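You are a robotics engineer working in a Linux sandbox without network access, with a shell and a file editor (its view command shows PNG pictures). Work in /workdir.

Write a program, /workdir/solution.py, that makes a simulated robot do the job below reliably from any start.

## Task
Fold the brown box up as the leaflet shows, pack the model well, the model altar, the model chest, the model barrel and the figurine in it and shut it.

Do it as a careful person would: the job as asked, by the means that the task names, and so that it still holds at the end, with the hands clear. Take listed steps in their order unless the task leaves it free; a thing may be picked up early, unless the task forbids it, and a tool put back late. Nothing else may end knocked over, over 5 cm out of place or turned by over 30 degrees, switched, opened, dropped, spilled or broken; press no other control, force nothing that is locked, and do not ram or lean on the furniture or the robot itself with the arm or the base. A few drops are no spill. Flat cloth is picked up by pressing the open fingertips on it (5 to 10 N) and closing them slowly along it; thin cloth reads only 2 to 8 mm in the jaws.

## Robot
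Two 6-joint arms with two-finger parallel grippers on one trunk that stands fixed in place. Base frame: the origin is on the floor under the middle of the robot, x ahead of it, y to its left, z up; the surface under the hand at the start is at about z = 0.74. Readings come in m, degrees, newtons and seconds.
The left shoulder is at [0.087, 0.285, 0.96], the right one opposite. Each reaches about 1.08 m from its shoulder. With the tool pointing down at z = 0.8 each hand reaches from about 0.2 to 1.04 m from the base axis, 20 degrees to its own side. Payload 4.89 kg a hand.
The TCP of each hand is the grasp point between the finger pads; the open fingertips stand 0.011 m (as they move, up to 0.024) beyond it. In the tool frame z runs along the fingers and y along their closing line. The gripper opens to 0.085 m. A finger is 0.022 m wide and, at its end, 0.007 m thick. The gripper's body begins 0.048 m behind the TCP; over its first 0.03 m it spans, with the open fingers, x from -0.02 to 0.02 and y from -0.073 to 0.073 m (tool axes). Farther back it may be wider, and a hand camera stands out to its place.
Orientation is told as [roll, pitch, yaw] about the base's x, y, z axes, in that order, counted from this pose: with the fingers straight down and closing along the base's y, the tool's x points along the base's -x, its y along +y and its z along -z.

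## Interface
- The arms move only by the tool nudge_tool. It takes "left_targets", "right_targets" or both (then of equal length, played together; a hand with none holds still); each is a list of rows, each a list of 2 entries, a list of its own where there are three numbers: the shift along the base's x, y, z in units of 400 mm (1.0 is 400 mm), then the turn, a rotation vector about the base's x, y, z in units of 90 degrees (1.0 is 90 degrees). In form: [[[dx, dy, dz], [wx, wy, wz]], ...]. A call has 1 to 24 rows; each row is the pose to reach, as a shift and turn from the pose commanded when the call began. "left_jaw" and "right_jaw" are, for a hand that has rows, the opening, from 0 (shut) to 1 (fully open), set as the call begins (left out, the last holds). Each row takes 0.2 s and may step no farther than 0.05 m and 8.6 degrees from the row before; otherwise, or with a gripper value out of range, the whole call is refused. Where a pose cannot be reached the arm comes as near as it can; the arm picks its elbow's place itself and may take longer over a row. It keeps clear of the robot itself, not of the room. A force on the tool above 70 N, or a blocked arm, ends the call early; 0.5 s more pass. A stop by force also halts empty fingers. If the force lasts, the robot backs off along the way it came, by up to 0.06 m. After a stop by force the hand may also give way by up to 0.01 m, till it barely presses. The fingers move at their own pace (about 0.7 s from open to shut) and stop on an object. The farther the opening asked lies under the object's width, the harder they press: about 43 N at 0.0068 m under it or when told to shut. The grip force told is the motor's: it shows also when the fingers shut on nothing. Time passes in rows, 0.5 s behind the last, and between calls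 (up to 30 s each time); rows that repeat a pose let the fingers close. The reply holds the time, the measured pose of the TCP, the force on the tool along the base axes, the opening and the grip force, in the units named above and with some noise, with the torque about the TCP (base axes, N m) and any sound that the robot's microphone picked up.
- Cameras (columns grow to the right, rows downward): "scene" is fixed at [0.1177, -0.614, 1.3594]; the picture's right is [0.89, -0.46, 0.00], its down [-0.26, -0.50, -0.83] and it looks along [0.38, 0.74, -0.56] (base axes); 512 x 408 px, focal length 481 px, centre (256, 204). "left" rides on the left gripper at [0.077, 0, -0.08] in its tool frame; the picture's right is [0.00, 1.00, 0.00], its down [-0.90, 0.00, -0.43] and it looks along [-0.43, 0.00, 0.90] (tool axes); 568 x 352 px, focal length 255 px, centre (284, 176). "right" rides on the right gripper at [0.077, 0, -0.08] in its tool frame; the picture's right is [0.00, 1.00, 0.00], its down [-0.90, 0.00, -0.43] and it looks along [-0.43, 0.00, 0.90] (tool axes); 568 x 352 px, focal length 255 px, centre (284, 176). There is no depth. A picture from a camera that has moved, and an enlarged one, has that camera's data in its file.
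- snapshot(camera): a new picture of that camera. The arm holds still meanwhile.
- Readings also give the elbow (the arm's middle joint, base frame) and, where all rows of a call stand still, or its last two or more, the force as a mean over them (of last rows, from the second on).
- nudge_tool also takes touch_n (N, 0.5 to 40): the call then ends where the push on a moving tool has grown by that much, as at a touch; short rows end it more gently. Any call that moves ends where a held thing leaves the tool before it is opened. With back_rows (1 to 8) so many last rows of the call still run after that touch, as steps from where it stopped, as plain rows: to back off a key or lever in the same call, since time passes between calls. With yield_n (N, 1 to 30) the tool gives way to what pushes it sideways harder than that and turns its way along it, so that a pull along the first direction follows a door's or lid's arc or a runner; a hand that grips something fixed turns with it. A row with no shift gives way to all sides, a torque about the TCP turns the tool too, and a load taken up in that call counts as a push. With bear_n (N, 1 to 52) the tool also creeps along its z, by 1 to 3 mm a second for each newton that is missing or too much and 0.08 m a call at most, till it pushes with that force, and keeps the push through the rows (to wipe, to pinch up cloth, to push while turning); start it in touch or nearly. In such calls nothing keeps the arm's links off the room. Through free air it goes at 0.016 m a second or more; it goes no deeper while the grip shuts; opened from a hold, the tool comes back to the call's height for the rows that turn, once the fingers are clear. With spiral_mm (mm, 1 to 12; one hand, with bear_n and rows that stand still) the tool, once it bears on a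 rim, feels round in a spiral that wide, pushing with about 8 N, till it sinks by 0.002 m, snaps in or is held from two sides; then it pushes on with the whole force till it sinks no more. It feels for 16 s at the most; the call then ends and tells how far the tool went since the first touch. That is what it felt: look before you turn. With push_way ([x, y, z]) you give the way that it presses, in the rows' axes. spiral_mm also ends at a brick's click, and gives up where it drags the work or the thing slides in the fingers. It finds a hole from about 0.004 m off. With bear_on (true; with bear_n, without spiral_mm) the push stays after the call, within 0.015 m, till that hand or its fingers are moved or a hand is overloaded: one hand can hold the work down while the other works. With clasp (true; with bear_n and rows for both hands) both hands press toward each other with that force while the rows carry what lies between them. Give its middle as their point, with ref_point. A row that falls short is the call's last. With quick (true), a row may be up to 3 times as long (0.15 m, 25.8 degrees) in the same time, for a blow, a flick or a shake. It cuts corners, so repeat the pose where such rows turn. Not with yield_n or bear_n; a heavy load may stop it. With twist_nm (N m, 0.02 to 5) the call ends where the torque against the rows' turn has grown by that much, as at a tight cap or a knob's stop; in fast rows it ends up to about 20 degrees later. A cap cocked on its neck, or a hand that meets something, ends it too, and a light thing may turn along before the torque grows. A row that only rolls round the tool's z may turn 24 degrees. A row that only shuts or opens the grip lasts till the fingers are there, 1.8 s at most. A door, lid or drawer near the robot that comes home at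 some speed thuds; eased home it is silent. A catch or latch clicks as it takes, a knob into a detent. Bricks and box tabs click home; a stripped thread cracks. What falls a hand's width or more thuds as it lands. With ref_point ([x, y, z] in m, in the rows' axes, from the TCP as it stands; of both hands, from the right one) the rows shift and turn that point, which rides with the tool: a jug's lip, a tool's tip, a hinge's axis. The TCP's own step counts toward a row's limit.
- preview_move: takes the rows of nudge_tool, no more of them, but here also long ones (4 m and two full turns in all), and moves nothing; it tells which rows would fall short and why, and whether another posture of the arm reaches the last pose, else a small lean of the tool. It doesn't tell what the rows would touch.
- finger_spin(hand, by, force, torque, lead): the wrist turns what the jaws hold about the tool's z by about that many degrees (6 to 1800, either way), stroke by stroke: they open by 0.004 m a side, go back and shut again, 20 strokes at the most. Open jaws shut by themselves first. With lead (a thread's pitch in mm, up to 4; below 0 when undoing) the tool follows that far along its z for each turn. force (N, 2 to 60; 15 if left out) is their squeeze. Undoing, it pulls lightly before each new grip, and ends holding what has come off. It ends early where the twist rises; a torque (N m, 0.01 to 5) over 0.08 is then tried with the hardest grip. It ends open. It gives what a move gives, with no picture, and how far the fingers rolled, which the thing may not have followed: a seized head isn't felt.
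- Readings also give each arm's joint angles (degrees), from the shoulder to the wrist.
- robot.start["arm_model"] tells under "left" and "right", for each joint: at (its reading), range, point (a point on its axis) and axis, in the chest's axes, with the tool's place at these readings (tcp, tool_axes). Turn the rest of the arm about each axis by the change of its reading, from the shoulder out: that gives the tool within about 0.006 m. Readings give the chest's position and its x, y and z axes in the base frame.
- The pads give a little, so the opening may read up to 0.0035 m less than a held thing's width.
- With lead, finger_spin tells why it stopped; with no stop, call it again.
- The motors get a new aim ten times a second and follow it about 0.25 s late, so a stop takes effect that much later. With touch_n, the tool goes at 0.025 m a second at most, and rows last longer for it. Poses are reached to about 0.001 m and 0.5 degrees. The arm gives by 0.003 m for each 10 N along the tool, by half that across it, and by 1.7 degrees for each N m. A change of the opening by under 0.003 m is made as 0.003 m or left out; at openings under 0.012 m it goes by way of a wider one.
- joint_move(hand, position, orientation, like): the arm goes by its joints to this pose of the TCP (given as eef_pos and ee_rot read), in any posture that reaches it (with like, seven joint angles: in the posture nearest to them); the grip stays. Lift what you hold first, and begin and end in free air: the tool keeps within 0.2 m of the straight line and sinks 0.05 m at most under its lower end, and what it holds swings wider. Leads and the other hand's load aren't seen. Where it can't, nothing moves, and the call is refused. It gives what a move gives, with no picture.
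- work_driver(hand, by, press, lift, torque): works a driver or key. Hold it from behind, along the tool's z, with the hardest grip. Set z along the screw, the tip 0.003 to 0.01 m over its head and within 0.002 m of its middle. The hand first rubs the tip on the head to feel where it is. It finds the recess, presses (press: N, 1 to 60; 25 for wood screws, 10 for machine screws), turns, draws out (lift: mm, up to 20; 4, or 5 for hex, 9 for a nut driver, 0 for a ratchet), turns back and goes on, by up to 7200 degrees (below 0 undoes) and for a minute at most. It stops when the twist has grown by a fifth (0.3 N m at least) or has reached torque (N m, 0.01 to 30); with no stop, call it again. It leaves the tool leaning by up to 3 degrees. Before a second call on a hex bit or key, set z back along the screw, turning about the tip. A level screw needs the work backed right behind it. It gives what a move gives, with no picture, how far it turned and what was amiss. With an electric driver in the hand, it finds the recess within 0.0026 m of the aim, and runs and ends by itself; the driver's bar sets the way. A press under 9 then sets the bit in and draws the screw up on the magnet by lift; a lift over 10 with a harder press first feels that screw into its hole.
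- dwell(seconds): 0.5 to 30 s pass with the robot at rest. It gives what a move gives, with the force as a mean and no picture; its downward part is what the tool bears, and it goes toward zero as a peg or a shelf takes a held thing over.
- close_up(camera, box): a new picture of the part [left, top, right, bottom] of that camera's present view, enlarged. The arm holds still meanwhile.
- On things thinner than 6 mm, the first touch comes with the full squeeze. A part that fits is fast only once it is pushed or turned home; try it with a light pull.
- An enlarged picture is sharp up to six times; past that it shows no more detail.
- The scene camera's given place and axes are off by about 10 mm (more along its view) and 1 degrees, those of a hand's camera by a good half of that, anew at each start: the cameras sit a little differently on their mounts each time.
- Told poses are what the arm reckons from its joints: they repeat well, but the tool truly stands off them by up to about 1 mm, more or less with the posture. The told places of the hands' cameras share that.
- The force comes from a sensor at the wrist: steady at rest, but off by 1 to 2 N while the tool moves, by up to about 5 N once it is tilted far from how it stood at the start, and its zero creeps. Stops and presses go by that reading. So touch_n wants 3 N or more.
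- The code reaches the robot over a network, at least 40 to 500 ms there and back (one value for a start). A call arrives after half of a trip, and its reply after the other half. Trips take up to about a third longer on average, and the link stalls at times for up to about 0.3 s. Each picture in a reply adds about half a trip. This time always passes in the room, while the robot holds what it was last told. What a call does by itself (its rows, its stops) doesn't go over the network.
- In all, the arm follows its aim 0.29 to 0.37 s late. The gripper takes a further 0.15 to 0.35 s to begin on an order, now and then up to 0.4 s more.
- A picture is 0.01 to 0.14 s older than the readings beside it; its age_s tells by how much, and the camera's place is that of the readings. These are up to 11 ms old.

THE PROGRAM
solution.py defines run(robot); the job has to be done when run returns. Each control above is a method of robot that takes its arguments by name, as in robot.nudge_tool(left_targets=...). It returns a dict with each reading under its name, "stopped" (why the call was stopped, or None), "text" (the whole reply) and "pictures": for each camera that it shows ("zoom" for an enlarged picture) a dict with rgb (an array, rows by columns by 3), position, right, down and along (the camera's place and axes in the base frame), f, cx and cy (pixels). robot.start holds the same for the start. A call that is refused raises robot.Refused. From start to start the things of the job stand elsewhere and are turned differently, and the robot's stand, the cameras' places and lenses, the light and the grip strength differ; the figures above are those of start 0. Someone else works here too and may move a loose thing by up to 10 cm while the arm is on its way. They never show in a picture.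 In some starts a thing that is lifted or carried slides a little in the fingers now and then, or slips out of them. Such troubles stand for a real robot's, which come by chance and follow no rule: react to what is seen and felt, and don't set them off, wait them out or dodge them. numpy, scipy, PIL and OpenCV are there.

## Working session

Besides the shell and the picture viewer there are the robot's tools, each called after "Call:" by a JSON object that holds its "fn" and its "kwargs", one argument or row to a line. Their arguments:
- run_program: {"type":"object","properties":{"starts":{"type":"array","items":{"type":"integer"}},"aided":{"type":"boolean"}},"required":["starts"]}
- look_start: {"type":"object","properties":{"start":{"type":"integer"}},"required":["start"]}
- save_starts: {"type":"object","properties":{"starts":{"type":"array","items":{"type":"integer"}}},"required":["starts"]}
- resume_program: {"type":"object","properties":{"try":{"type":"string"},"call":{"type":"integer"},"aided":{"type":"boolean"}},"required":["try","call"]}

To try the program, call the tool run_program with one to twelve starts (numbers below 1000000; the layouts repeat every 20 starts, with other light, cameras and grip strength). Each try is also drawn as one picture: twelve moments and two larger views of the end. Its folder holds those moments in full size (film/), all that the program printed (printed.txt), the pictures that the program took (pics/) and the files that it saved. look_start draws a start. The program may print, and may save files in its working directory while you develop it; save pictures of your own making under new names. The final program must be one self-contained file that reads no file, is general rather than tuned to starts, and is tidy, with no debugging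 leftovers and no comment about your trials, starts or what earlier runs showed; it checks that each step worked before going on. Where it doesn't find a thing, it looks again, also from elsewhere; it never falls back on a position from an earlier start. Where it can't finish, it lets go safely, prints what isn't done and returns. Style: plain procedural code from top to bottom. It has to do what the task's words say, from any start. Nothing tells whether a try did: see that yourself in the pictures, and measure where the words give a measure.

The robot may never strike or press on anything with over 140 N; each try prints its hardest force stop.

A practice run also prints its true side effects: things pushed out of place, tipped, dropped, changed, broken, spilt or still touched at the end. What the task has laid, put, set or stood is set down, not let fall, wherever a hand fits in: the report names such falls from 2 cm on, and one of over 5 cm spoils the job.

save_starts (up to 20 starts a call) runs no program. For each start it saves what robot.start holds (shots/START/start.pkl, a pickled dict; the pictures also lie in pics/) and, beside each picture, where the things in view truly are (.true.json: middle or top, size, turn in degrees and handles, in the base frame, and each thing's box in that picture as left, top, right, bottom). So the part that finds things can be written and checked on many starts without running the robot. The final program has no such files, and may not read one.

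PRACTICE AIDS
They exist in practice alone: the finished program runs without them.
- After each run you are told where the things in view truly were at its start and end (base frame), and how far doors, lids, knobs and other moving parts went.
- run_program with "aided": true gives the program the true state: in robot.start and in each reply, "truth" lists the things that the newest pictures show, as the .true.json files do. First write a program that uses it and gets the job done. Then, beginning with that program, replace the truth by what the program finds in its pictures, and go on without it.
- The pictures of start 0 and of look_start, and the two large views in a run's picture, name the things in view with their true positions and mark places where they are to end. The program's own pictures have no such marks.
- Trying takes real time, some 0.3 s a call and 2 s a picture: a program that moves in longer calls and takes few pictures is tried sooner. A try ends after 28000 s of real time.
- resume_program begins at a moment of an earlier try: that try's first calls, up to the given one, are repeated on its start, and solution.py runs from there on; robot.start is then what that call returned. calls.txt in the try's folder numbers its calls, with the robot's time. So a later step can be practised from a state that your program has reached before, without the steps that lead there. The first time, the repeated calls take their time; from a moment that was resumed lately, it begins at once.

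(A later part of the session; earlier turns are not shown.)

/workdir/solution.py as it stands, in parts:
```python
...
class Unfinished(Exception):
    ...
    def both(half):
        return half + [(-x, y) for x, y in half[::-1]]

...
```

View /tmp/packed.png

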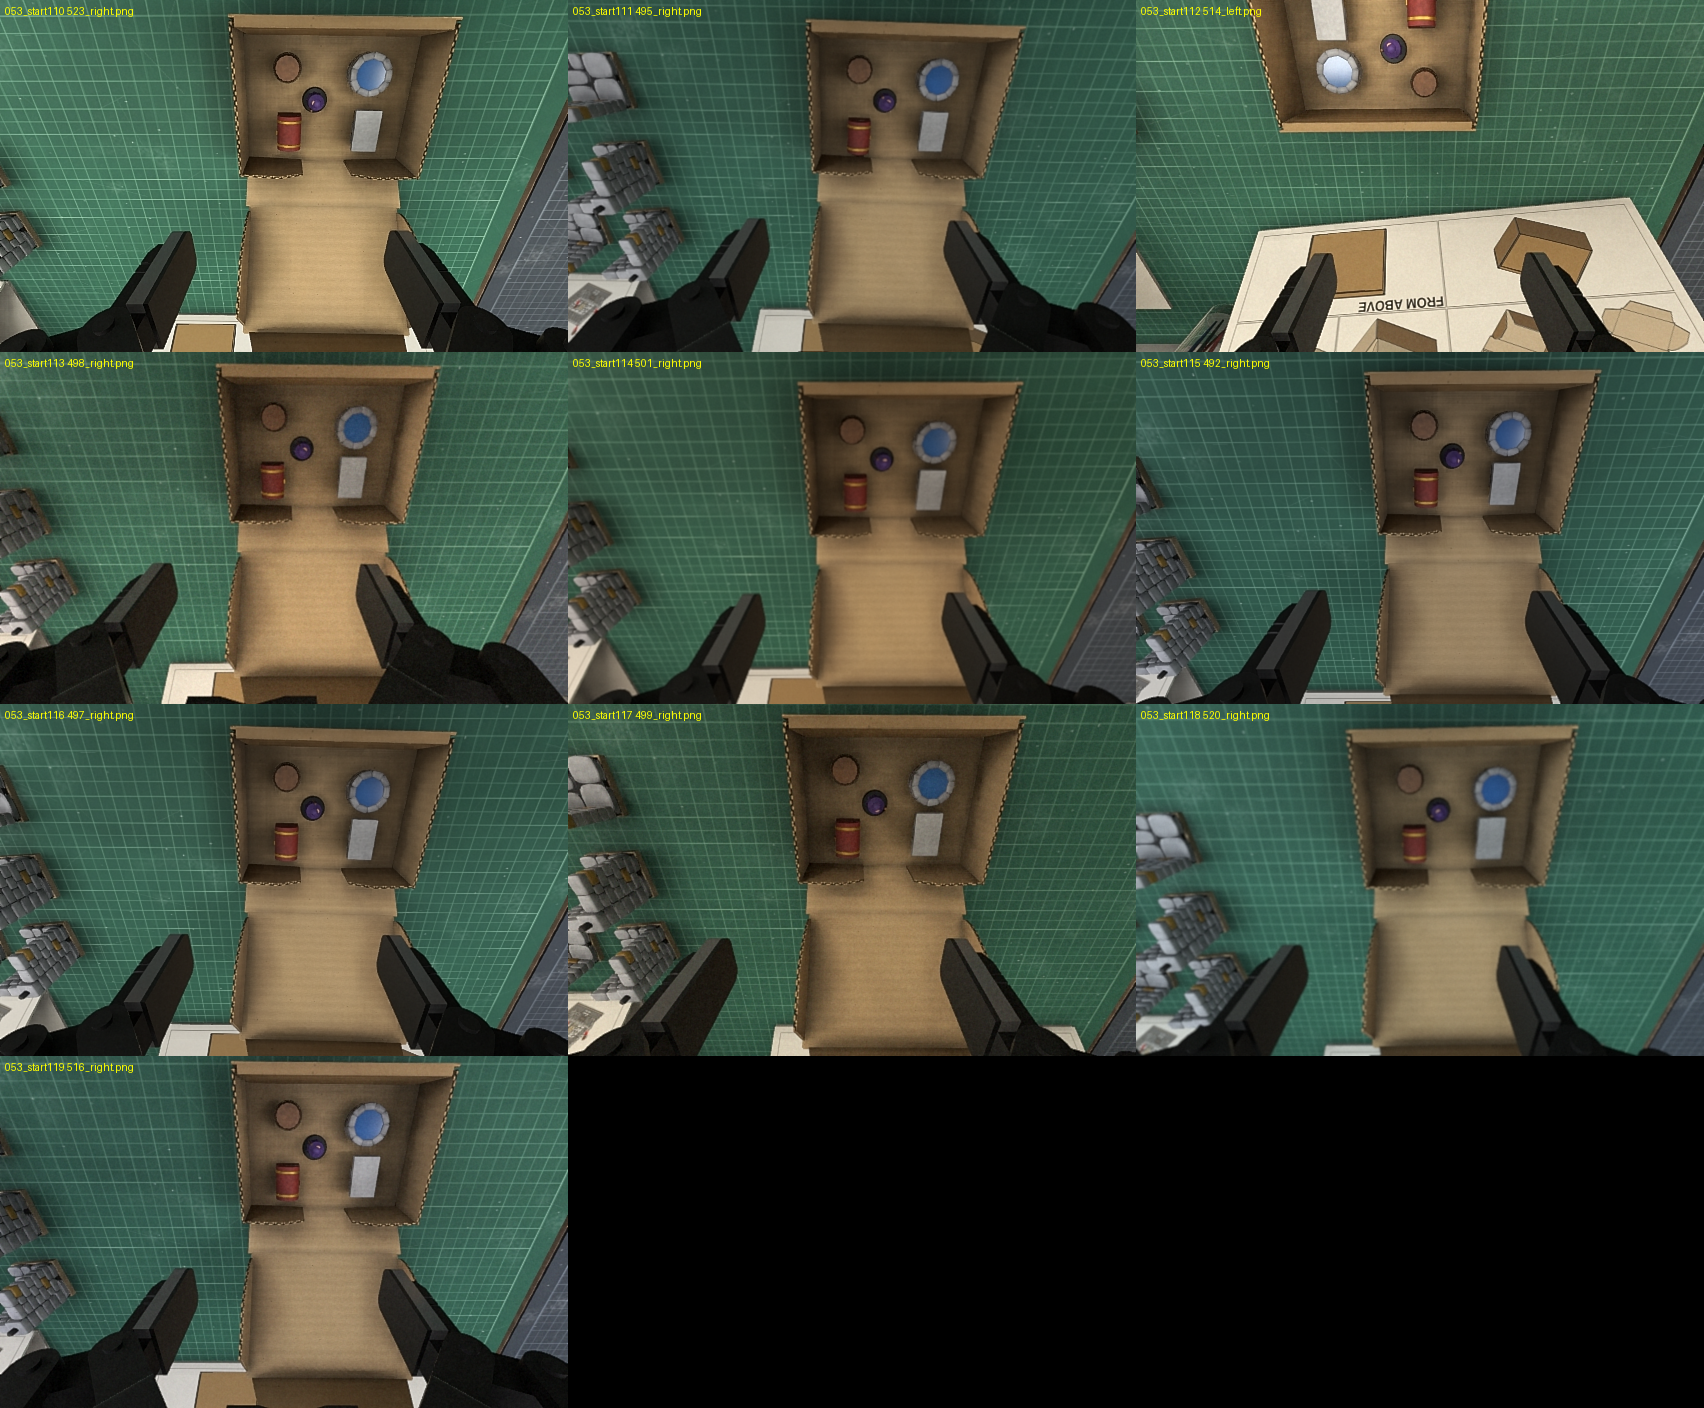

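View /tmp/shut.png

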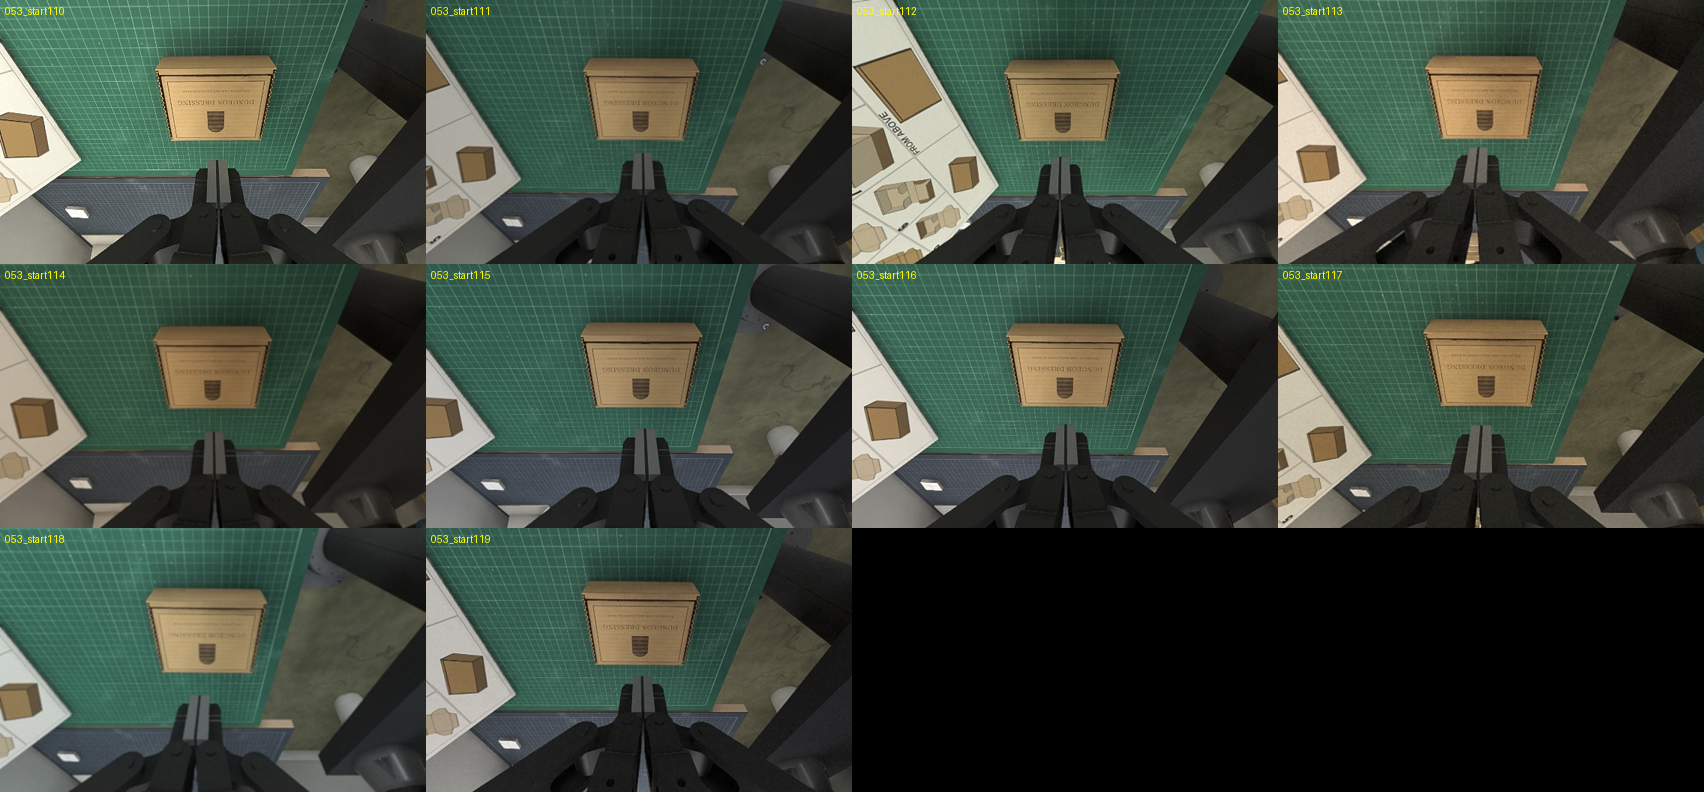

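Call:
{"fn": "run_program", "kwargs": {
  "starts": [120,121,122,123,124,125,126,127,128,129]
}}

```text
start 120: the program ran to its end; ended at 1058 s after 500 calls; force stops 0; side effects: none; picture: runs/054_start120/film.png
truly, at the start (base frame, m): brown box middle [0.516, 0.054, 0.741], turned 79.0 degrees; model well middle [0.517, -0.125, 0.749], turned -27.0 degrees; brown box inside top [0.514, 0.054, 0.742], turned 79.0 degrees; model altar middle [0.575, 0.226, 0.75], turned 132.0 degrees; model chest middle [0.347, -0.211, 0.751], turned -22.0 degrees; model barrel middle [0.398, 0.237, 0.752], turned -105.0 degrees; figurine middle [0.669, 0.206, 0.753], turned 120.0 degrees; brown box right side middle [0.534, 0.153, 0.741], turned to -0.0 degrees (shut 90.0, open 0.0); brown box right front ear middle [0.62, 0.136, 0.741], turned to -0.0 degrees (shut 90.0, open 0.0); brown box right back ear middle [0.451, 0.168, 0.741], turned to 0.0 degrees (shut 90.0, open 0.0); brown box left front ear middle [0.582, -0.061, 0.741], turned to -0.0 degrees (shut 90.0, open 0.0); crypt corner tile middle [0.55, -0.285, 0.777], turned -86.0 degrees; crypt corner tile middle [0.635, -0.285, 0.777], turned -84.0 degrees; brown box right lid wing middle [0.367, 0.174, 0.741], turned to 0.0 degrees (shut 90.0, open 0.0); brown box left side middle [0.497, -0.045, 0.741], turned to -0.0 degrees (shut 90.0, open 0.0); brown box front wall middle [0.599, 0.038, 0.741], turned to -0.0 degrees (shut 90.0, open 0.0)
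truly, at the end (base frame, m): brown box wall top middle [0.56, -0.009, 0.79], turned to 81.6 degrees (shut 90.0, open 0.0); brown box lid middle [0.56, 0.055, 0.788], turned to 94.0 degrees (shut 90.0, open 0.0); brown box inner wall middle [0.56, -0.006, 0.767], turned to 97.5 degrees (shut 90.0, open 0.0); brown box lid flap middle [0.56, -0.002, 0.767], turned to 85.8 degrees (shut 90.0, open 0.0); brown box front wall middle [0.56, -0.012, 0.766], turned to 89.5 degrees (shut 90.0, open 0.0); brown box left lid wing middle [0.488, 0.052, 0.77], turned to 88.7 degrees (shut 90.0, open 0.0); brown box left side middle [0.484, 0.048, 0.766], turned to 89.5 degrees (shut 90.0, open 0.0); brown box right side middle [0.637, 0.049, 0.766], turned to 89.4 degrees (shut 90.0, open 0.0); brown box back wall middle [0.56, 0.11, 0.766], turned to 87.5 degrees (shut 90.0, open 0.0); box leaflet middle [0.858, 0.02, 0.873], turned -93.0 degrees; crypt corner tile middle [0.55, -0.285, 0.777], turned -86.0 degrees; crypt corner tile middle [0.635, -0.285, 0.777], turned -84.0 degrees; crypt wall tile middle [0.465, -0.285, 0.771], turned -87.0 degrees; model plank door middle [0.465, -0.375, 0.769], turned -90.0 degrees; model tomb middle [0.55, -0.375, 0.749], turned -82.0 degrees; crypt wall tile middle [0.635, -0.375, 0.771], turned -95.0 degrees
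truly, parts that move: brown box right side turns from 90 (shut) to 0 (open) degrees: -0 at the start, -0 to 142.8 on the way, 89.4 at the end; brown box right front ear turns from 90 (shut) to 0 (open) degrees: -0 at the start, -14.5 to 148.1 on the way, 89.6 at the end; brown box right back ear turns from 90 (shut) to 0 (open) degrees: 0 at the start, -14.4 to 148.1 on the way, 89.4 at the end; brown box left front ear turns from 90 (shut) to 0 (open) degrees: -0 at the start, -16.5 to 148.5 on the way, 89.6 at the end; brown box right lid wing turns from 90 (shut) to 0 (open) degrees: 0 at the start, 0 to 150.8 on the way, 89.4 at the end; brown box left side turns from 90 (shut) to 0 (open) degrees: -0 at the start, -0 to 143.2 on the way, 89.5 at the end; brown box front wall turns from 90 (shut) to 0 (open) degrees: -0 at the start, -0.1 to 90.5 on the way, 89.5 at the end; brown box lid turns from 90 (shut) to 0 (open) degrees: -0 at the start, -2.5 to 94 on the way, 94 at the end
The box is folded, packed and shut.

start 121: the program ran to its end; ended at 1157 s after 527 calls; force stops 0; side effects: none; picture: runs/054_start121/film.png
truly, at the start (base frame, m): brown box middle [0.594, 0.084, 0.741], turned 63.0 degrees; model well middle [0.481, -0.155, 0.749], turned -96.0 degrees; brown box inside top [0.593, 0.085, 0.742], turned 63.0 degrees; model altar middle [0.651, 0.261, 0.75], turned 118.0 degrees; model chest middle [0.49, -0.067, 0.751], turned 153.0 degrees; model barrel middle [0.581, 0.27, 0.752], turned 125.0 degrees; figurine middle [0.729, 0.249, 0.753], turned 137.0 degrees; crypt corner tile middle [0.6, -0.285, 0.777], turned -86.0 degrees; crypt corner tile middle [0.685, -0.285, 0.777], turned -84.0 degrees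; crypt wall tile middle [0.515, -0.285, 0.771], turned -87.0 degrees; brown box left front ear middle [0.626, -0.045, 0.741], turned to -0.0 degrees (shut 90.0, open 0.0); model plank door middle [0.515, -0.375, 0.769], turned -90.0 degrees; crypt wall tile middle [0.685, -0.375, 0.771], turned -95.0 degrees; model tomb middle [0.6, -0.375, 0.749], turned -82.0 degrees; brown box left side middle [0.549, -0.006, 0.741], turned to -0.0 degrees (shut 90.0, open 0.0); door holder middle [0.515, -0.375, 0.751], turned -90.0 degrees
truly, at the end (base frame, m): brown box wall top middle [0.561, 0.001, 0.79], turned to 94.3 degrees (shut 90.0, open 0.0); brown box lid middle [0.561, 0.065, 0.788], turned to 94.5 degrees (shut 90.0, open 0.0); brown box front wall middle [0.561, -0.002, 0.766], turned to 89.4 degrees (shut 90.0, open 0.0); brown box lid flap middle [0.561, 0.008, 0.766], turned to 85.3 degrees (shut 90.0, open 0.0); brown box inner wall middle [0.561, 0.004, 0.765], turned to 84.9 degrees (shut 90.0, open 0.0); brown box left lid wing middle [0.488, 0.063, 0.77], turned to 88.6 degrees (shut 90.0, open 0.0); brown box left side middle [0.484, 0.059, 0.766], turned to 89.7 degrees (shut 90.0, open 0.0); brown box right side middle [0.637, 0.059, 0.766], turned to 89.6 degrees (shut 90.0, open 0.0); brown box back wall middle [0.561, 0.121, 0.766], turned to 87.6 degrees (shut 90.0, open 0.0); crypt corner tile middle [0.6, -0.285, 0.777], turned -86.0 degrees; crypt wall tile middle [0.515, -0.285, 0.771], turned -87.0 degrees; crypt corner tile middle [0.685, -0.285, 0.777], turned -84.0 degrees; box leaflet middle [0.913, 0.023, 0.873], turned -91.0 degrees; model plank door middle [0.515, -0.375, 0.769], turned -90.0 degrees; small caddy drawer middle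 [0.59, 0.615, 0.761], turned -86.0 degrees; door holder middle [0.515, -0.375, 0.751], turned -90.0 degrees
truly, parts that move: brown box left front ear turns from 90 (shut) to 0 (open) degrees: -0 at the start, -13.5 to 148 on the way, 89.6 at the end; brown box left side turns from 90 (shut) to 0 (open) degrees: -0 at the start, -0 to 142.4 on the way, 89.7 at the end; brown box lid flap turns from 90 (shut) to 0 (open) degrees: 0 at the start, 0 to 109 on the way, 85.3 at the end; brown box lid turns from 90 (shut) to 0 (open) degrees: -0 at the start, -0.1 to 94.5 on the way, 94.5 at the end; brown box left lid wing turns from 90 (shut) to 0 (open) degrees: 0 at the start, 0 to 150 on the way, 88.6 at the end; brown box right lid wing turns from 90 (shut) to 0 (open) degrees: 0 at the start, 0 to 149.2 on the way, 88.2 at the end; brown box back wall turns from 90 (shut) to 0 (open) degrees: -0 at the start, -0.5 to 90.5 on the way, 87.6 at the end; brown box left back ear turns from 90 (shut) to 0 (open) degrees: 0 at the start, -13.5 to 147.4 on the way, 89.4 at the end
The box is folded, packed and shut.

start 122: the program ran to its end; ended at 1084 s after 502 calls; force stops 0; side effects: none; picture: runs/054_start122/film.png
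truly, at the start (base frame, m): brown box middle [0.547, 0.012, 0.741], turned 67.0 degrees; model well middle [0.407, -0.216, 0.749], turned 84.0 degrees; brown box inside top [0.545, 0.013, 0.742], turned 67.0 degrees; model altar middle [0.494, 0.204, 0.75], turned -81.0 degrees; model chest middle [0.45, -0.142, 0.751], turned -168.0 degrees; model barrel middle [0.733, 0.199, 0.752], turned 120.0 degrees; figurine middle [0.712, 0.138, 0.753], turned 133.0 degrees; brown box right back ear middle [0.509, 0.138, 0.741], turned to 0.0 degrees (shut 90.0, open 0.0); crypt wall tile middle [0.515, -0.335, 0.771], turned -87.0 degrees; brown box right side middle [0.586, 0.105, 0.741], turned to -0.0 degrees (shut 90.0, open 0.0); crypt corner tile middle [0.6, -0.335, 0.777], turned -86.0 degrees; brown box right lid wing middle [0.427, 0.162, 0.741], turned to 0.0 degrees (shut 90.0, open 0.0); model plank door middle [0.515, -0.425, 0.769], turned -90.0 degrees; brown box right front ear middle [0.666, 0.07, 0.741], turned to -0.0 degrees (shut 90.0, open 0.0); brown box left front ear middle [0.587, -0.114, 0.741], turned to -0.0 degrees (shut 90.0, open 0.0); brown box left side middle [0.507, -0.08, 0.741], turned to -0.0 degrees (shut 90.0, open 0.0)
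truly, at the end (base frame, m): brown box wall top middle [0.56, -0.043, 0.79], turned to 93.7 degrees (shut 90.0, open 0.0); brown box lid middle [0.56, 0.022, 0.788], turned to 93.9 degrees (shut 90.0, open 0.0); brown box lid flap middle [0.56, -0.035, 0.767], turned to 85.8 degrees (shut 90.0, open 0.0); brown box front wall middle [0.56, -0.046, 0.766], turned to 89.4 degrees (shut 90.0, open 0.0); brown box inner wall middle [0.56, -0.039, 0.765], turned to 85.5 degrees (shut 90.0, open 0.0); brown box left lid wing middle [0.487, 0.019, 0.77], turned to 88.7 degrees (shut 90.0, open 0.0); brown box left side middle [0.483, 0.015, 0.766], turned to 89.6 degrees (shut 90.0, open 0.0); brown box right side middle [0.636, 0.016, 0.766], turned to 89.6 degrees (shut 90.0, open 0.0); brown box back wall middle [0.559, 0.077, 0.766], turned to 87.5 degrees (shut 90.0, open 0.0); crypt corner tile middle [0.6, -0.335, 0.777], turned -86.0 degrees; crypt wall tile middle [0.515, -0.335, 0.771], turned -87.0 degrees; crypt corner tile middle [0.685, -0.335, 0.777], turned -84.0 degrees; box leaflet middle [0.927, -0.032, 0.873], turned -91.0 degrees; crypt wall tile middle [0.685, -0.425, 0.771], turned -95.0 degrees
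truly, parts that move: brown box right back ear turns from 90 (shut) to 0 (open) degrees: 0 at the start, -14.8 to 148 on the way, 89.4 at the end; brown box right side turns from 90 (shut) to 0 (open) degrees: -0 at the start, -0 to 143 on the way, 89.6 at the end; brown box right lid wing turns from 90 (shut) to 0 (open) degrees: 0 at the start, 0 to 150.2 on the way, 88.7 at the end; brown box right front ear turns from 90 (shut) to 0 (open) degrees: -0 at the start, -14.9 to 147.7 on the way, 89.6 at the end; brown box left front ear turns from 90 (shut) to 0 (open) degrees: -0 at the start, -13.8 to 148.6 on the way, 89.6 at the end; brown box left side turns from 90 (shut) to 0 (open) degrees: -0 at the start, -0 to 142.5 on the way, 89.6 at the end; brown box lid flap turns from 90 (shut) to 0 (open) degrees: -0 at the start, -0 to 109.7 on the way, 85.8 at the end; brown box lid turns from 90 (shut) to 0 (open) degrees: -0 at the start, -5 to 93.9 on the way, 93.9 at the end
The box is folded, packed and shut.

start 123: the program ran to its end; ended at 1166 s after 550 calls; force stops 0; side effects: none; picture: runs/054_start123/film.png
truly, at the start (base frame, m): brown box middle [0.647, -0.097, 0.741], turned 105.0 degrees; model well middle [0.605, -0.311, 0.749], turned 136.0 degrees; brown box inside top [0.646, -0.097, 0.742], turned 105.0 degrees; model altar middle [0.697, 0.108, 0.75], turned -73.0 degrees; model chest middle [0.454, -0.293, 0.751], turned 118.0 degrees; model barrel middle [0.617, 0.073, 0.752], turned -60.0 degrees; figurine middle [0.379, 0.052, 0.753], turned 121.0 degrees; crypt corner tile middle [0.6, -0.435, 0.777], turned -86.0 degrees; crypt corner tile middle [0.685, -0.435, 0.777], turned -84.0 degrees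; model plank door middle [0.515, -0.525, 0.769], turned -90.0 degrees; crypt wall tile middle [0.685, -0.525, 0.771], turned -95.0 degrees; crypt wall tile middle [0.515, -0.435, 0.771], turned -87.0 degrees; model tomb middle [0.6, -0.525, 0.749], turned -82.0 degrees; door holder middle [0.515, -0.525, 0.751], turned -90.0 degrees; brown box right front ear middle [0.706, 0.022, 0.741], turned to -0.0 degrees (shut 90.0, open 0.0); brown box right side middle [0.622, 0.001, 0.741], turned to -0.0 degrees (shut 90.0, open 0.0)
truly, at the end (base frame, m): brown box wall top middle [0.56, -0.128, 0.79], turned to 86.8 degrees (shut 90.0, open 0.0); brown box lid middle [0.56, -0.063, 0.788], turned to 93.8 degrees (shut 90.0, open 0.0); brown box lid flap middle [0.56, -0.121, 0.767], turned to 85.9 degrees (shut 90.0, open 0.0); brown box inner wall middle [0.56, -0.124, 0.766], turned to 92.4 degrees (shut 90.0, open 0.0); brown box front wall middle [0.56, -0.131, 0.766], turned to 89.4 degrees (shut 90.0, open 0.0); brown box left lid wing middle [0.488, -0.066, 0.77], turned to 89.7 degrees (shut 90.0, open 0.0); brown box left side middle [0.484, -0.07, 0.766], turned to 89.7 degrees (shut 90.0, open 0.0); brown box right side middle [0.637, -0.07, 0.766], turned to 89.4 degrees (shut 90.0, open 0.0); brown box back wall middle [0.56, -0.008, 0.766], turned to 87.6 degrees (shut 90.0, open 0.0); crypt corner tile middle [0.6, -0.435, 0.777], turned -86.0 degrees; crypt wall tile middle [0.515, -0.435, 0.771], turned -87.0 degrees; crypt corner tile middle [0.685, -0.435, 0.777], turned -84.0 degrees; box leaflet middle [0.916, -0.108, 0.873], turned -88.0 degrees; small caddy drawer middle [0.59, 0.465, 0.761], turned -86.0 degrees; model plank door middle [0.515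, -0.525, 0.769], turned -90.0 degrees; door holder middle [0.515, -0.525, 0.751], turned -90.0 degrees
truly, parts that move: brown box right front ear turns from 90 (shut) to 0 (open) degrees: -0 at the start, -14.1 to 148.4 on the way, 89.6 at the end; brown box right side turns from 90 (shut) to 0 (open) degrees: -0 at the start, -0 to 142.7 on the way, 89.4 at the end; brown box lid flap turns from 90 (shut) to 0 (open) degrees: 0 at the start, 0 to 111.2 on the way, 85.9 at the end; brown box lid turns from 90 (shut) to 0 (open) degrees: -0 at the start, -1.5 to 93.8 on the way, 93.8 at the end; brown box left lid wing turns from 90 (shut) to 0 (open) degrees: 0 at the start, 0 to 152.1 on the way, 89.7 at the end; brown box right lid wing turns from 90 (shut) to 0 (open) degrees: 0 at the start, 0 to 149.5 on the way, 88.5 at the end; brown box back wall turns from 90 (shut) to 0 (open) degrees: -0 at the start, -0.2 to 90.5 on the way, 87.6 at the end; brown box left back ear turns from 90 (shut) to 0 (open) degrees: 0 at the start, -21.1 to 147.1 on the way, 89.4 at the end
Drawing back: stopped in row 15 (right hand): the held thing left the tool; the commanded pose is now the measured one
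The box is folded, packed and shut.

start 124: the program ran to its end; ended at 1019 s after 489 calls; force stops 0; side effects: none; picture: runs/054_start124/film.png
truly, at the start (base frame, m): brown box middle [0.536, -0.048, 0.741], turned -96.0 degrees; model well middle [0.466, -0.22, 0.749], turned 74.0 degrees; brown box inside top [0.538, -0.048, 0.742], turned -96.0 degrees; model altar middle [0.702, 0.112, 0.75], turned -170.0 degrees; model chest middle [0.698, -0.25, 0.751], turned -126.0 degrees; model barrel middle [0.76, 0.11, 0.752], turned 173.0 degrees; figurine middle [0.67, 0.176, 0.753], turned -166.0 degrees; crypt wall tile middle [0.565, -0.385, 0.771], turned -87.0 degrees; crypt corner tile middle [0.65, -0.385, 0.777], turned -86.0 degrees; brown box right side middle [0.526, -0.148, 0.741], turned to -0.0 degrees (shut 90.0, open 0.0); brown box right back ear middle [0.61, -0.157, 0.741], turned to 0.0 degrees (shut 90.0, open 0.0); brown box left side middle [0.547, 0.052, 0.741], turned to -0.0 degrees (shut 90.0, open 0.0); brown box left back ear middle [0.631, 0.043, 0.741], turned to 0.0 degrees (shut 90.0, open 0.0); brown box right front ear middle [0.439, -0.139, 0.741], turned to -0.0 degrees (shut 90.0, open 0.0); model plank door middle [0.565, -0.475, 0.769], turned -90.0 degrees; brown box left front ear middle [0.46, 0.061, 0.741], turned to -0.0 degrees (shut 90.0, open 0.0)
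truly, at the end (base frame, m): brown box wall top middle [0.54, -0.118, 0.79], turned to 85.4 degrees (shut 90.0, open 0.0); brown box lid middle [0.54, -0.054, 0.788], turned to 94.6 degrees (shut 90.0, open 0.0); brown box inner wall middle [0.54, -0.115, 0.766], turned to 93.7 degrees (shut 90.0, open 0.0); brown box front wall middle [0.54, -0.121, 0.766], turned to 89.4 degrees (shut 90.0, open 0.0); brown box lid flap middle [0.54, -0.111, 0.765], turned to 85.1 degrees (shut 90.0, open 0.0); brown box left lid wing middle [0.467, -0.056, 0.77], turned to 87.9 degrees (shut 90.0, open 0.0); brown box left side middle [0.464, -0.06, 0.766], turned to 89.6 degrees (shut 90.0, open 0.0); brown box right side middle [0.617, -0.06, 0.766], turned to 89.6 degrees (shut 90.0, open 0.0); brown box back wall middle [0.54, 0.001, 0.766], turned to 87.6 degrees (shut 90.0, open 0.0); crypt wall tile middle [0.565, -0.385, 0.771], turned -87.0 degrees; crypt corner tile middle [0.65, -0.385, 0.777], turned -86.0 degrees; crypt corner tile middle [0.735, -0.385, 0.777], turned -84.0 degrees; model plank door middle [0.565, -0.475, 0.769], turned -90.0 degrees; door holder middle [0.565, -0.475, 0.751], turned -90.0 degrees; model tomb middle [0.65, -0.475, 0.749], turned -82.0 degrees
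truly, parts that move: brown box right side turns from 90 (shut) to 0 (open) degrees: -0 at the start, -0 to 144.9 on the way, 89.6 at the end; brown box right back ear turns from 90 (shut) to 0 (open) degrees: 0 at the start, -21.2 to 147.7 on the way, 89.4 at the end; brown box left side turns from 90 (shut) to 0 (open) degrees: -0 at the start, -0 to 143.9 on the way, 89.6 at the end; brown box left back ear turns from 90 (shut) to 0 (open) degrees: 0 at the start, -18.3 to 148.5 on the way, 89.4 at the end; brown box right front ear turns from 90 (shut) to 0 (open) degrees: -0 at the start, -21.3 to 148.3 on the way, 89.6 at the end; brown box left front ear turns from 90 (shut) to 0 (open) degrees: -0 at the start, -18.3 to 148.1 on the way, 89.6 at the end; brown box inner wall turns from 90 (shut) to 0 (open) degrees: -0 at the start, -0 to 126.5 on the way, 93.7 at the end; brown box wall top turns from 90 (shut) to 0 (open) degrees: -0 at the start, -0 to 87.2 on the way, 85.4 at the end
The box is folded, packed and shut.

start 125: the program ran to its end; ended at 1123 s after 483 calls; force stops 0; side effects: none; picture: runs/054_start125/film.png
truly, at the start (base frame, m): brown box middle [0.578, -0.104, 0.741], turned -69.0 degrees; model well middle [0.548, -0.331, 0.749], turned -179.0 degrees; brown box inside top [0.58, -0.104, 0.742], turned -69.0 degrees; model altar middle [0.68, 0.116, 0.75], turned -89.0 degrees; model chest middle [0.658, -0.291, 0.751], turned 99.0 degrees; model barrel middle [0.581, 0.069, 0.752], turned -54.0 degrees; figurine middle [0.451, 0.069, 0.753], turned -71.0 degrees; brown box right front ear middle [0.533, -0.229, 0.741], turned to -0.0 degrees (shut 90.0, open 0.0); brown box inner wall middle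 [0.448, -0.154, 0.741], turned to -0.0 degrees (shut 90.0, open 0.0); brown box wall top middle [0.473, -0.144, 0.741], turned to -0.0 degrees (shut 90.0, open 0.0); brown box front wall middle [0.499, -0.135, 0.741], turned to -0.0 degrees (shut 90.0, open 0.0); brown box right side middle [0.614, -0.198, 0.741], turned to -0.0 degrees (shut 90.0, open 0.0); crypt wall tile middle [0.565, -0.435, 0.771], turned -87.0 degrees; brown box left back ear middle [0.621, 0.019, 0.741], turned to 0.0 degrees (shut 90.0, open 0.0); brown box left side middle [0.542, -0.01, 0.741], turned to -0.0 degrees (shut 90.0, open 0.0); crypt corner tile middle [0.65, -0.435, 0.777], turned -86.0 degrees
truly, at the end (base frame, m): brown box wall top middle [0.542, -0.123, 0.79], turned to 88.1 degrees (shut 90.0, open 0.0); brown box lid middle [0.541, -0.058, 0.788], turned to 94.1 degrees (shut 90.0, open 0.0); brown box lid flap middle [0.542, -0.115, 0.766], turned to 85.6 degrees (shut 90.0, open 0.0); brown box inner wall middle [0.542, -0.119, 0.766], turned to 91.1 degrees (shut 90.0, open 0.0); brown box front wall middle [0.542, -0.126, 0.766], turned to 89.4 degrees (shut 90.0, open 0.0); brown box left side middle [0.465, -0.066, 0.766], turned to 89.5 degrees (shut 90.0, open 0.0); brown box right side middle [0.618, -0.064, 0.766], turned to 89.5 degrees (shut 90.0, open 0.0); brown box back wall middle [0.541, -0.003, 0.766], turned to 87.6 degrees (shut 90.0, open 0.0); crypt wall tile middle [0.565, -0.435, 0.771], turned -87.0 degrees; crypt corner tile middle [0.65, -0.435, 0.777], turned -86.0 degrees; crypt corner tile middle [0.735, -0.435, 0.777], turned -84.0 degrees; box leaflet middle [0.956, -0.096, 0.873], turned -90.0 degrees
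truly, parts that move: brown box right front ear turns from 90 (shut) to 0 (open) degrees: -0 at the start, -19.7 to 147.7 on the way, 89.6 at the end; brown box inner wall turns from 90 (shut) to 0 (open) degrees: -0 at the start, -0 to 125 on the way, 91.1 at the end; brown box wall top turns from 90 (shut) to 0 (open) degrees: -0 at the start, -0 to 90.5 on the way, 88.1 at the end; brown box front wall turns from 90 (shut) to 0 (open) degrees: -0 at the start, -0.2 to 90.6 on the way, 89.4 at the end; brown box right side turns from 90 (shut) to 0 (open) degrees: -0 at the start, -0 to 144.4 on the way, 89.5 at the end; brown box left back ear turns from 90 (shut) to 0 (open) degrees: 0 at the start, -14.6 to 148.9 on the way, 89.4 at the end; brown box left side turns from 90 (shut) to 0 (open) degrees: -0 at the start, -0 to 142.9 on the way, 89.5 at the end; brown box left front ear turns from 90 (shut) to 0 (open) degrees: -0 at the start, -14.7 to 147.8 on the way, 89.6 at the end
The box is folded, packed and shut.

start 126: the program ran to its end; ended at 992 s after 488 calls; force stops 0; side effects: none; picture: runs/054_start126/film.png
truly, at the start (base frame, m): brown box middle [0.501, -0.07, 0.741], turned -58.0 degrees; model well middle [0.579, -0.284, 0.749], turned 62.0 degrees; brown box inside top [0.502, -0.07, 0.742], turned -58.0 degrees; model altar middle [0.5, 0.147, 0.75], turned -132.0 degrees; model chest middle [0.414, -0.311, 0.751], turned 3.0 degrees; model barrel middle [0.429, 0.131, 0.752], turned 83.0 degrees; figurine middle [0.664, 0.167, 0.753], turned -47.0 degrees; crypt corner tile middle [0.6, -0.385, 0.777], turned -86.0 degrees; crypt wall tile middle [0.515, -0.385, 0.771], turned -87.0 degrees;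 crypt corner tile middle [0.685, -0.385, 0.777], turned -84.0 degrees; brown box left lid wing middle [0.597, 0.095, 0.741], turned to 0.0 degrees (shut 90.0, open 0.0); brown box right side middle [0.554, -0.156, 0.741], turned to -0.0 degrees (shut 90.0, open 0.0); brown box right front ear middle [0.48, -0.201, 0.741], turned to -0.0 degrees (shut 90.0, open 0.0); brown box lid flap middle [0.707, 0.056, 0.741], turned to 0.0 degrees (shut 90.0, open 0.0); model plank door middle [0.515, -0.475, 0.769], turned -90.0 degrees; brown box lid middle [0.642, 0.016, 0.741], turned to -0.0 degrees (shut 90.0, open 0.0)
truly, at the end (base frame, m): brown box wall top middle [0.533, -0.124, 0.79], turned to 86.7 degrees (shut 90.0, open 0.0); brown box lid middle [0.533, -0.059, 0.788], turned to 94.0 degrees (shut 90.0, open 0.0); brown box lid flap middle [0.533, -0.117, 0.767], turned to 85.8 degrees (shut 90.0, open 0.0); brown box inner wall middle [0.533, -0.12, 0.766], turned to 92.4 degrees (shut 90.0, open 0.0); brown box front wall middle [0.533, -0.127, 0.766], turned to 89.4 degrees (shut 90.0, open 0.0); brown box left lid wing middle [0.461, -0.062, 0.77], turned to 88.8 degrees (shut 90.0, open 0.0); brown box left side middle [0.457, -0.066, 0.766], turned to 89.5 degrees (shut 90.0, open 0.0); brown box right side middle [0.61, -0.066, 0.766], turned to 89.5 degrees (shut 90.0, open 0.0); brown box back wall middle [0.533, -0.004, 0.766], turned to 87.5 degrees (shut 90.0, open 0.0); crypt wall tile middle [0.515, -0.385, 0.771], turned -87.0 degrees; crypt corner tile middle [0.6, -0.385, 0.777], turned -86.0 degrees; model plank door middle [0.515, -0.475, 0.769], turned -90.0 degrees; door holder middle [0.515, -0.475, 0.751], turned -90.0 degrees; box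 leaflet middle [0.928, -0.073, 0.873], turned -90.0 degrees
truly, parts that move: brown box left lid wing turns from 90 (shut) to 0 (open) degrees: 0 at the start, 0 to 150.3 on the way, 88.8 at the end; brown box right side turns from 90 (shut) to 0 (open) degrees: -0 at the start, -0 to 145 on the way, 89.5 at the end; brown box right front ear turns from 90 (shut) to 0 (open) degrees: -0 at the start, -21.4 to 147.8 on the way, 89.6 at the end; brown box lid flap turns from 90 (shut) to 0 (open) degrees: 0 at the start, 0 to 110.2 on the way, 85.8 at the end; brown box lid turns from 90 (shut) to 0 (open) degrees: -0 at the start, -0.1 to 94 on the way, 94 at the end; brown box inner wall turns from 90 (shut) to 0 (open) degrees: -0 at the start, -0 to 124.1 on the way, 92.4 at the end; brown box wall top turns from 90 (shut) to 0 (open) degrees: -0 at the start, -0 to 89.2 on the way, 86.7 at the end; brown box front wall turns from 90 (shut) to 0 (open) degrees: -0 at the start, -0.2 to 90.6 on the way, 89.4 at the end
The box is folded, packed and shut.

start 127: the program ran to its end; ended at 1114 s after 534 calls; force stops 0; side effects: none; picture: runs/054_start127/film.png
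truly, at the start (base frame, m): brown box middle [0.477, 0.096, 0.741], turned -102.0 degrees; model well middle [0.434, -0.139, 0.749], turned -95.0 degrees; brown box inside top [0.479, 0.096, 0.742], turned -102.0 degrees; model altar middle [0.761, 0.219, 0.75], turned -130.0 degrees; model chest middle [0.482, -0.082, 0.751], turned -1.0 degrees; model barrel middle [0.545, 0.249, 0.752], turned 110.0 degrees; figurine middle [0.42, 0.268, 0.753], turned -58.0 degrees; crypt wall tile middle [0.515, -0.285, 0.771], turned -87.0 degrees; crypt corner tile middle [0.6, -0.285, 0.777], turned -86.0 degrees; brown box left back ear middle [0.58, 0.177, 0.741], turned to 0.0 degrees (shut 90.0, open 0.0); brown box left side middle [0.497, 0.195, 0.741], turned to -0.0 degrees (shut 90.0, open 0.0); small caddy drawer middle [0.59, 0.615, 0.761], turned -86.0 degrees; brown box right back ear middle [0.54, -0.019, 0.741], turned to 0.0 degrees (shut 90.0, open 0.0); crypt corner tile middle [0.685, -0.285, 0.777], turned -84.0 degrees; model plank door middle [0.515, -0.375, 0.769], turned -90.0 degrees; brown box left lid wing middle [0.66, 0.151, 0.741], turned to 0.0 degrees (shut 90.0, open 0.0)
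truly, at the end (base frame, m): brown box inside top [0.528, 0.063, 0.742], turned 0.0 degrees; brown box wall top middle [0.529, 0.003, 0.79], turned to 83.3 degrees (shut 90.0, open 0.0); brown box lid middle [0.528, 0.068, 0.787], turned to 94.8 degrees (shut 90.0, open 0.0); brown box inner wall middle [0.529, 0.007, 0.766], turned to 95.8 degrees (shut 90.0, open 0.0); brown box front wall middle [0.529, 0.0, 0.766], turned to 89.4 degrees (shut 90.0, open 0.0); brown box lid flap middle [0.529, 0.011, 0.765], turned to 84.9 degrees (shut 90.0, open 0.0); brown box left lid wing middle [0.456, 0.065, 0.769], turned to 88.9 degrees (shut 90.0, open 0.0); brown box right side middle [0.605, 0.062, 0.766], turned to 89.6 degrees (shut 90.0, open 0.0); brown box left side middle [0.452, 0.061, 0.766], turned to 89.6 degrees (shut 90.0, open 0.0); brown box back wall middle [0.528, 0.123, 0.766], turned to 87.6 degrees (shut 90.0, open 0.0); crypt wall tile middle [0.515, -0.285, 0.771], turned -87.0 degrees; crypt corner tile middle [0.6, -0.285, 0.777], turned -86.0 degrees; crypt corner tile middle [0.685, -0.285, 0.777], turned -84.0 degrees; box leaflet middle [0.927, 0.053, 0.873], turned -89.0 degrees
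truly, parts that move: brown box left back ear turns from 90 (shut) to 0 (open) degrees: 0 at the start, -17.7 to 147.6 on the way, 89.4 at the end; brown box left side turns from 90 (shut) to 0 (open) degrees: -0 at the start, -0 to 143.7 on the way, 89.6 at the end; brown box right back ear turns from 90 (shut) to 0 (open) degrees: 0 at the start, -13.7 to 148.5 on the way, 89.4 at the end; brown box left lid wing turns from 90 (shut) to 0 (open) degrees: 0 at the start, 0 to 150.3 on the way, 88.9 at the end; brown box left front ear turns from 90 (shut) to 0 (open) degrees: -0 at the start, -17.8 to 148 on the way, 89.6 at the end; brown box wall top turns from 90 (shut) to 0 (open) degrees: -0 at the start, -0 to 84.6 on the way, 83.3 at the end; brown box front wall turns from 90 (shut) to 0 (open) degrees: -0 at the start, -0.2 to 90.6 on the way, 89.4 at the end; brown box inner wall turns from 90 (shut) to 0 (open) degrees: -0 at the start, -0 to 124.3 on the way, 95.8 at the end
The box is folded, packed and shut.

start 128: the program ran to its end; ended at 1265 s after 548 calls; force stops 0; side effects: none; picture: runs/054_start128/film.png
truly, at the start (base frame, m): brown box middle [0.621, -0.19, 0.741], turned -34.0 degrees; model well middle [0.452, -0.244, 0.749], turned 83.0 degrees; brown box inside top [0.621, -0.189, 0.742], turned -34.0 degrees; model altar middle [0.762, 0.098, 0.75], turned 126.0 degrees; model chest middle [0.466, -0.343, 0.751], turned -169.0 degrees; model barrel middle [0.458, -0.024, 0.752], turned 78.0 degrees; figurine middle [0.498, 0.112, 0.753], turned -105.0 degrees; crypt corner tile middle [0.65, -0.435, 0.777], turned -86.0 degrees; crypt wall tile middle [0.565, -0.435, 0.771], turned -87.0 degrees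; crypt corner tile middle [0.735, -0.435, 0.777], turned -84.0 degrees; brown box right front ear middle [0.655, -0.319, 0.741], turned to -0.0 degrees (shut 90.0, open 0.0); brown box inner wall middle [0.543, -0.305, 0.741], turned to -0.0 degrees (shut 90.0, open 0.0); brown box wall top middle [0.558, -0.283, 0.741], turned to -0.0 degrees (shut 90.0, open 0.0); model plank door middle [0.565, -0.525, 0.769], turned -90.0 degrees; brown box front wall middle [0.573, -0.261, 0.741], turned to -0.0 degrees (shut 90.0, open 0.0); brown box right side middle [0.704, -0.247, 0.741], turned to -0.0 degrees (shut 90.0, open 0.0)
truly, at the end (base frame, m): brown box wall top middle [0.539, -0.129, 0.79], turned to 87.5 degrees (shut 90.0, open 0.0); brown box lid middle [0.54, -0.065, 0.788], turned to 94.4 degrees (shut 90.0, open 0.0); brown box inner wall middle [0.539, -0.126, 0.766], turned to 91.7 degrees (shut 90.0, open 0.0); brown box front wall middle [0.539, -0.132, 0.766], turned to 89.4 degrees (shut 90.0, open 0.0); brown box lid flap middle [0.539, -0.122, 0.766], turned to 85.3 degrees (shut 90.0, open 0.0); brown box right side middle [0.616, -0.072, 0.766], turned to 89.5 degrees (shut 90.0, open 0.0); brown box left side middle [0.463, -0.071, 0.766], turned to 90.0 degrees (shut 90.0, open 0.0); brown box back wall middle [0.54, -0.01, 0.766], turned to 87.6 degrees (shut 90.0, open 0.0); crypt corner tile middle [0.65, -0.435, 0.777], turned -86.0 degrees; crypt corner tile middle [0.735, -0.435, 0.777], turned -84.0 degrees; box leaflet middle [0.967, -0.103, 0.873], turned -89.0 degrees
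truly, parts that move: brown box right front ear turns from 90 (shut) to 0 (open) degrees: -0 at the start, -18.5 to 147.9 on the way, 89.6 at the end; brown box inner wall turns from 90 (shut) to 0 (open) degrees: -0 at the start, -0 to 125.7 on the way, 91.7 at the end; brown box wall top turns from 90 (shut) to 0 (open) degrees: -0 at the start, -0 to 89.4 on the way, 87.5 at the end; brown box front wall turns from 90 (shut) to 0 (open) degrees: -0 at the start, -0.1 to 90.7 on the way, 89.4 at the end; brown box right side turns from 90 (shut) to 0 (open) degrees: -0 at the start, -0 to 144 on the way, 89.5 at the end; brown box left front ear turns from 90 (shut) to 0 (open) degrees: -0 at the start, -14.5 to 147.6 on the way, 89.6 at the end; brown box left side turns from 90 (shut) to 0 (open) degrees: -0 at the start, -0 to 142.8 on the way, 90 at the end; brown box left back ear turns from 90 (shut) to 0 (open) degrees: 0 at the start, -14.5 to 147.7 on the way, 89.4 at the end
Drawing back: the fingers shut on nothing at the model well
The box is folded, packed and shut.

start 129: the program ran to its end; ended at 1090 s after 503 calls; force stops 0; side effects: none; picture: runs/054_start129/film.png
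truly, at the start (base frame, m): brown box middle [0.446, -0.066, 0.741], turned -112.0 degrees; model well middle [0.544, -0.304, 0.749], turned -109.0 degrees; brown box inside top [0.448, -0.067, 0.742], turned -112.0 degrees; model altar middle [0.536, 0.089, 0.75], turned -68.0 degrees; model chest middle [0.407, -0.355, 0.751], turned 31.0 degrees; model barrel middle [0.341, 0.114, 0.752], turned -135.0 degrees; figurine middle [0.602, 0.05, 0.753], turned 177.0 degrees; crypt corner tile middle [0.635, -0.435, 0.777], turned -84.0 degrees; crypt wall tile middle [0.635, -0.525, 0.771], turned -95.0 degrees; crypt corner tile middle [0.55, -0.435, 0.777], turned -86.0 degrees; model tomb middle [0.55, -0.525, 0.749], turned -82.0 degrees; model plank door middle [0.465, -0.525, 0.769], turned -90.0 degrees; brown box left side middle [0.485, 0.027, 0.741], turned to -0.0 degrees (shut 90.0, open 0.0); crypt wall tile middle [0.465, -0.435, 0.771], turned -87.0 degrees; brown box left back ear middle [0.563, -0.005, 0.741], turned to 0.0 degrees (shut 90.0, open 0.0); art brush middle [0.913, -0.413, 0.866], turned -152.0 degrees
truly, at the end (base frame, m): brown box wall top middle [0.472, -0.13, 0.79], turned to 83.4 degrees (shut 90.0, open 0.0); brown box lid middle [0.472, -0.065, 0.788], turned to 94.2 degrees (shut 90.0, open 0.0); brown box inner wall middle [0.472, -0.126, 0.766], turned to 95.7 degrees (shut 90.0, open 0.0); brown box front wall middle [0.472, -0.133, 0.766], turned to 89.4 degrees (shut 90.0, open 0.0); brown box lid flap middle [0.472, -0.122, 0.766], turned to 85.5 degrees (shut 90.0, open 0.0); brown box left lid wing middle [0.399, -0.068, 0.77], turned to 88.6 degrees (shut 90.0, open 0.0); brown box right side middle [0.549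, -0.072, 0.766], turned to 89.5 degrees (shut 90.0, open 0.0); brown box left side middle [0.396, -0.072, 0.766], turned to 89.5 degrees (shut 90.0, open 0.0); brown box back wall middle [0.472, -0.01, 0.766], turned to 87.6 degrees (shut 90.0, open 0.0); crypt wall tile middle [0.465, -0.435, 0.771], turned -87.0 degrees; crypt corner tile middle [0.55, -0.435, 0.777], turned -86.0 degrees; crypt corner tile middle [0.635, -0.435, 0.777], turned -84.0 degrees; small caddy drawer middle [0.54, 0.465, 0.761], turned -86.0 degrees; box leaflet middle [0.867, -0.083, 0.873], turned -86.0 degrees; model plank door middle [0.465, -0.525, 0.769], turned -90.0 degrees; door holder middle [0.465, -0.525, 0.751], turned -90.0 degrees
truly, parts that move: brown box left side turns from 90 (shut) to 0 (open) degrees: -0 at the start, -0 to 143.5 on the way, 89.5 at the end; brown box left back ear turns from 90 (shut) to 0 (open) degrees: 0 at the start, -17.3 to 148 on the way, 89.4 at the end; brown box right side turns from 90 (shut) to 0 (open) degrees: -0 at the start, -0 to 143 on the way, 89.5 at the end; brown box right front ear turns from 90 (shut) to 0 (open) degrees: -0 at the start, -14.8 to 148.5 on the way, 89.6 at the end; brown box right back ear turns from 90 (shut) to 0 (open) degrees: 0 at the start, -14.7 to 148.3 on the way, 89.4 at the end; brown box left front ear turns from 90 (shut) to 0 (open) degrees: -0 at the start, -17.3 to 148.1 on the way, 89.6 at the end; brown box front wall turns from 90 (shut) to 0 (open) degrees: -0 at the start, -0.2 to 90.6 on the way, 89.4 at the end; brown box back wall turns from 90 (shut) to 0 (open) degrees: -0 at the start, -0.3 to 90.5 on the way, 87.6 at the end
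The box is folded, packed and shut.
```

```bash
cd /workdir && cmp solution.py runs/054_start120/solution.py && echo "solution.py is the file of run 054"; python3 - <<'E'
import glob,os
from PIL import Image,ImageDraw
dirs=sorted(glob.glob('/workdir/runs/054_start*'))
W,H=340,264
out=Image.new('RGB',(W*5,H*4))
for i,d in enumerate(dirs):
    ps=sorted(glob.glob(d+'/pics/*.png'),key=lambda p:int(os.path.basename(p).split('_')[0]))
    for j,k in enumerate((-9,-1)):
        im=Image.open(ps[k]).convert('RGB').crop((130,0,130+W,H))
        ImageDraw.Draw(im).text((5,5),os.path.basename(d),fill=(255,255,0))
        out.paste(im,((i%5)*W,((i//5)*2+j)*H))
out.save('/tmp/both.png')
E
```

```text
solution.py is the file of run 054
```

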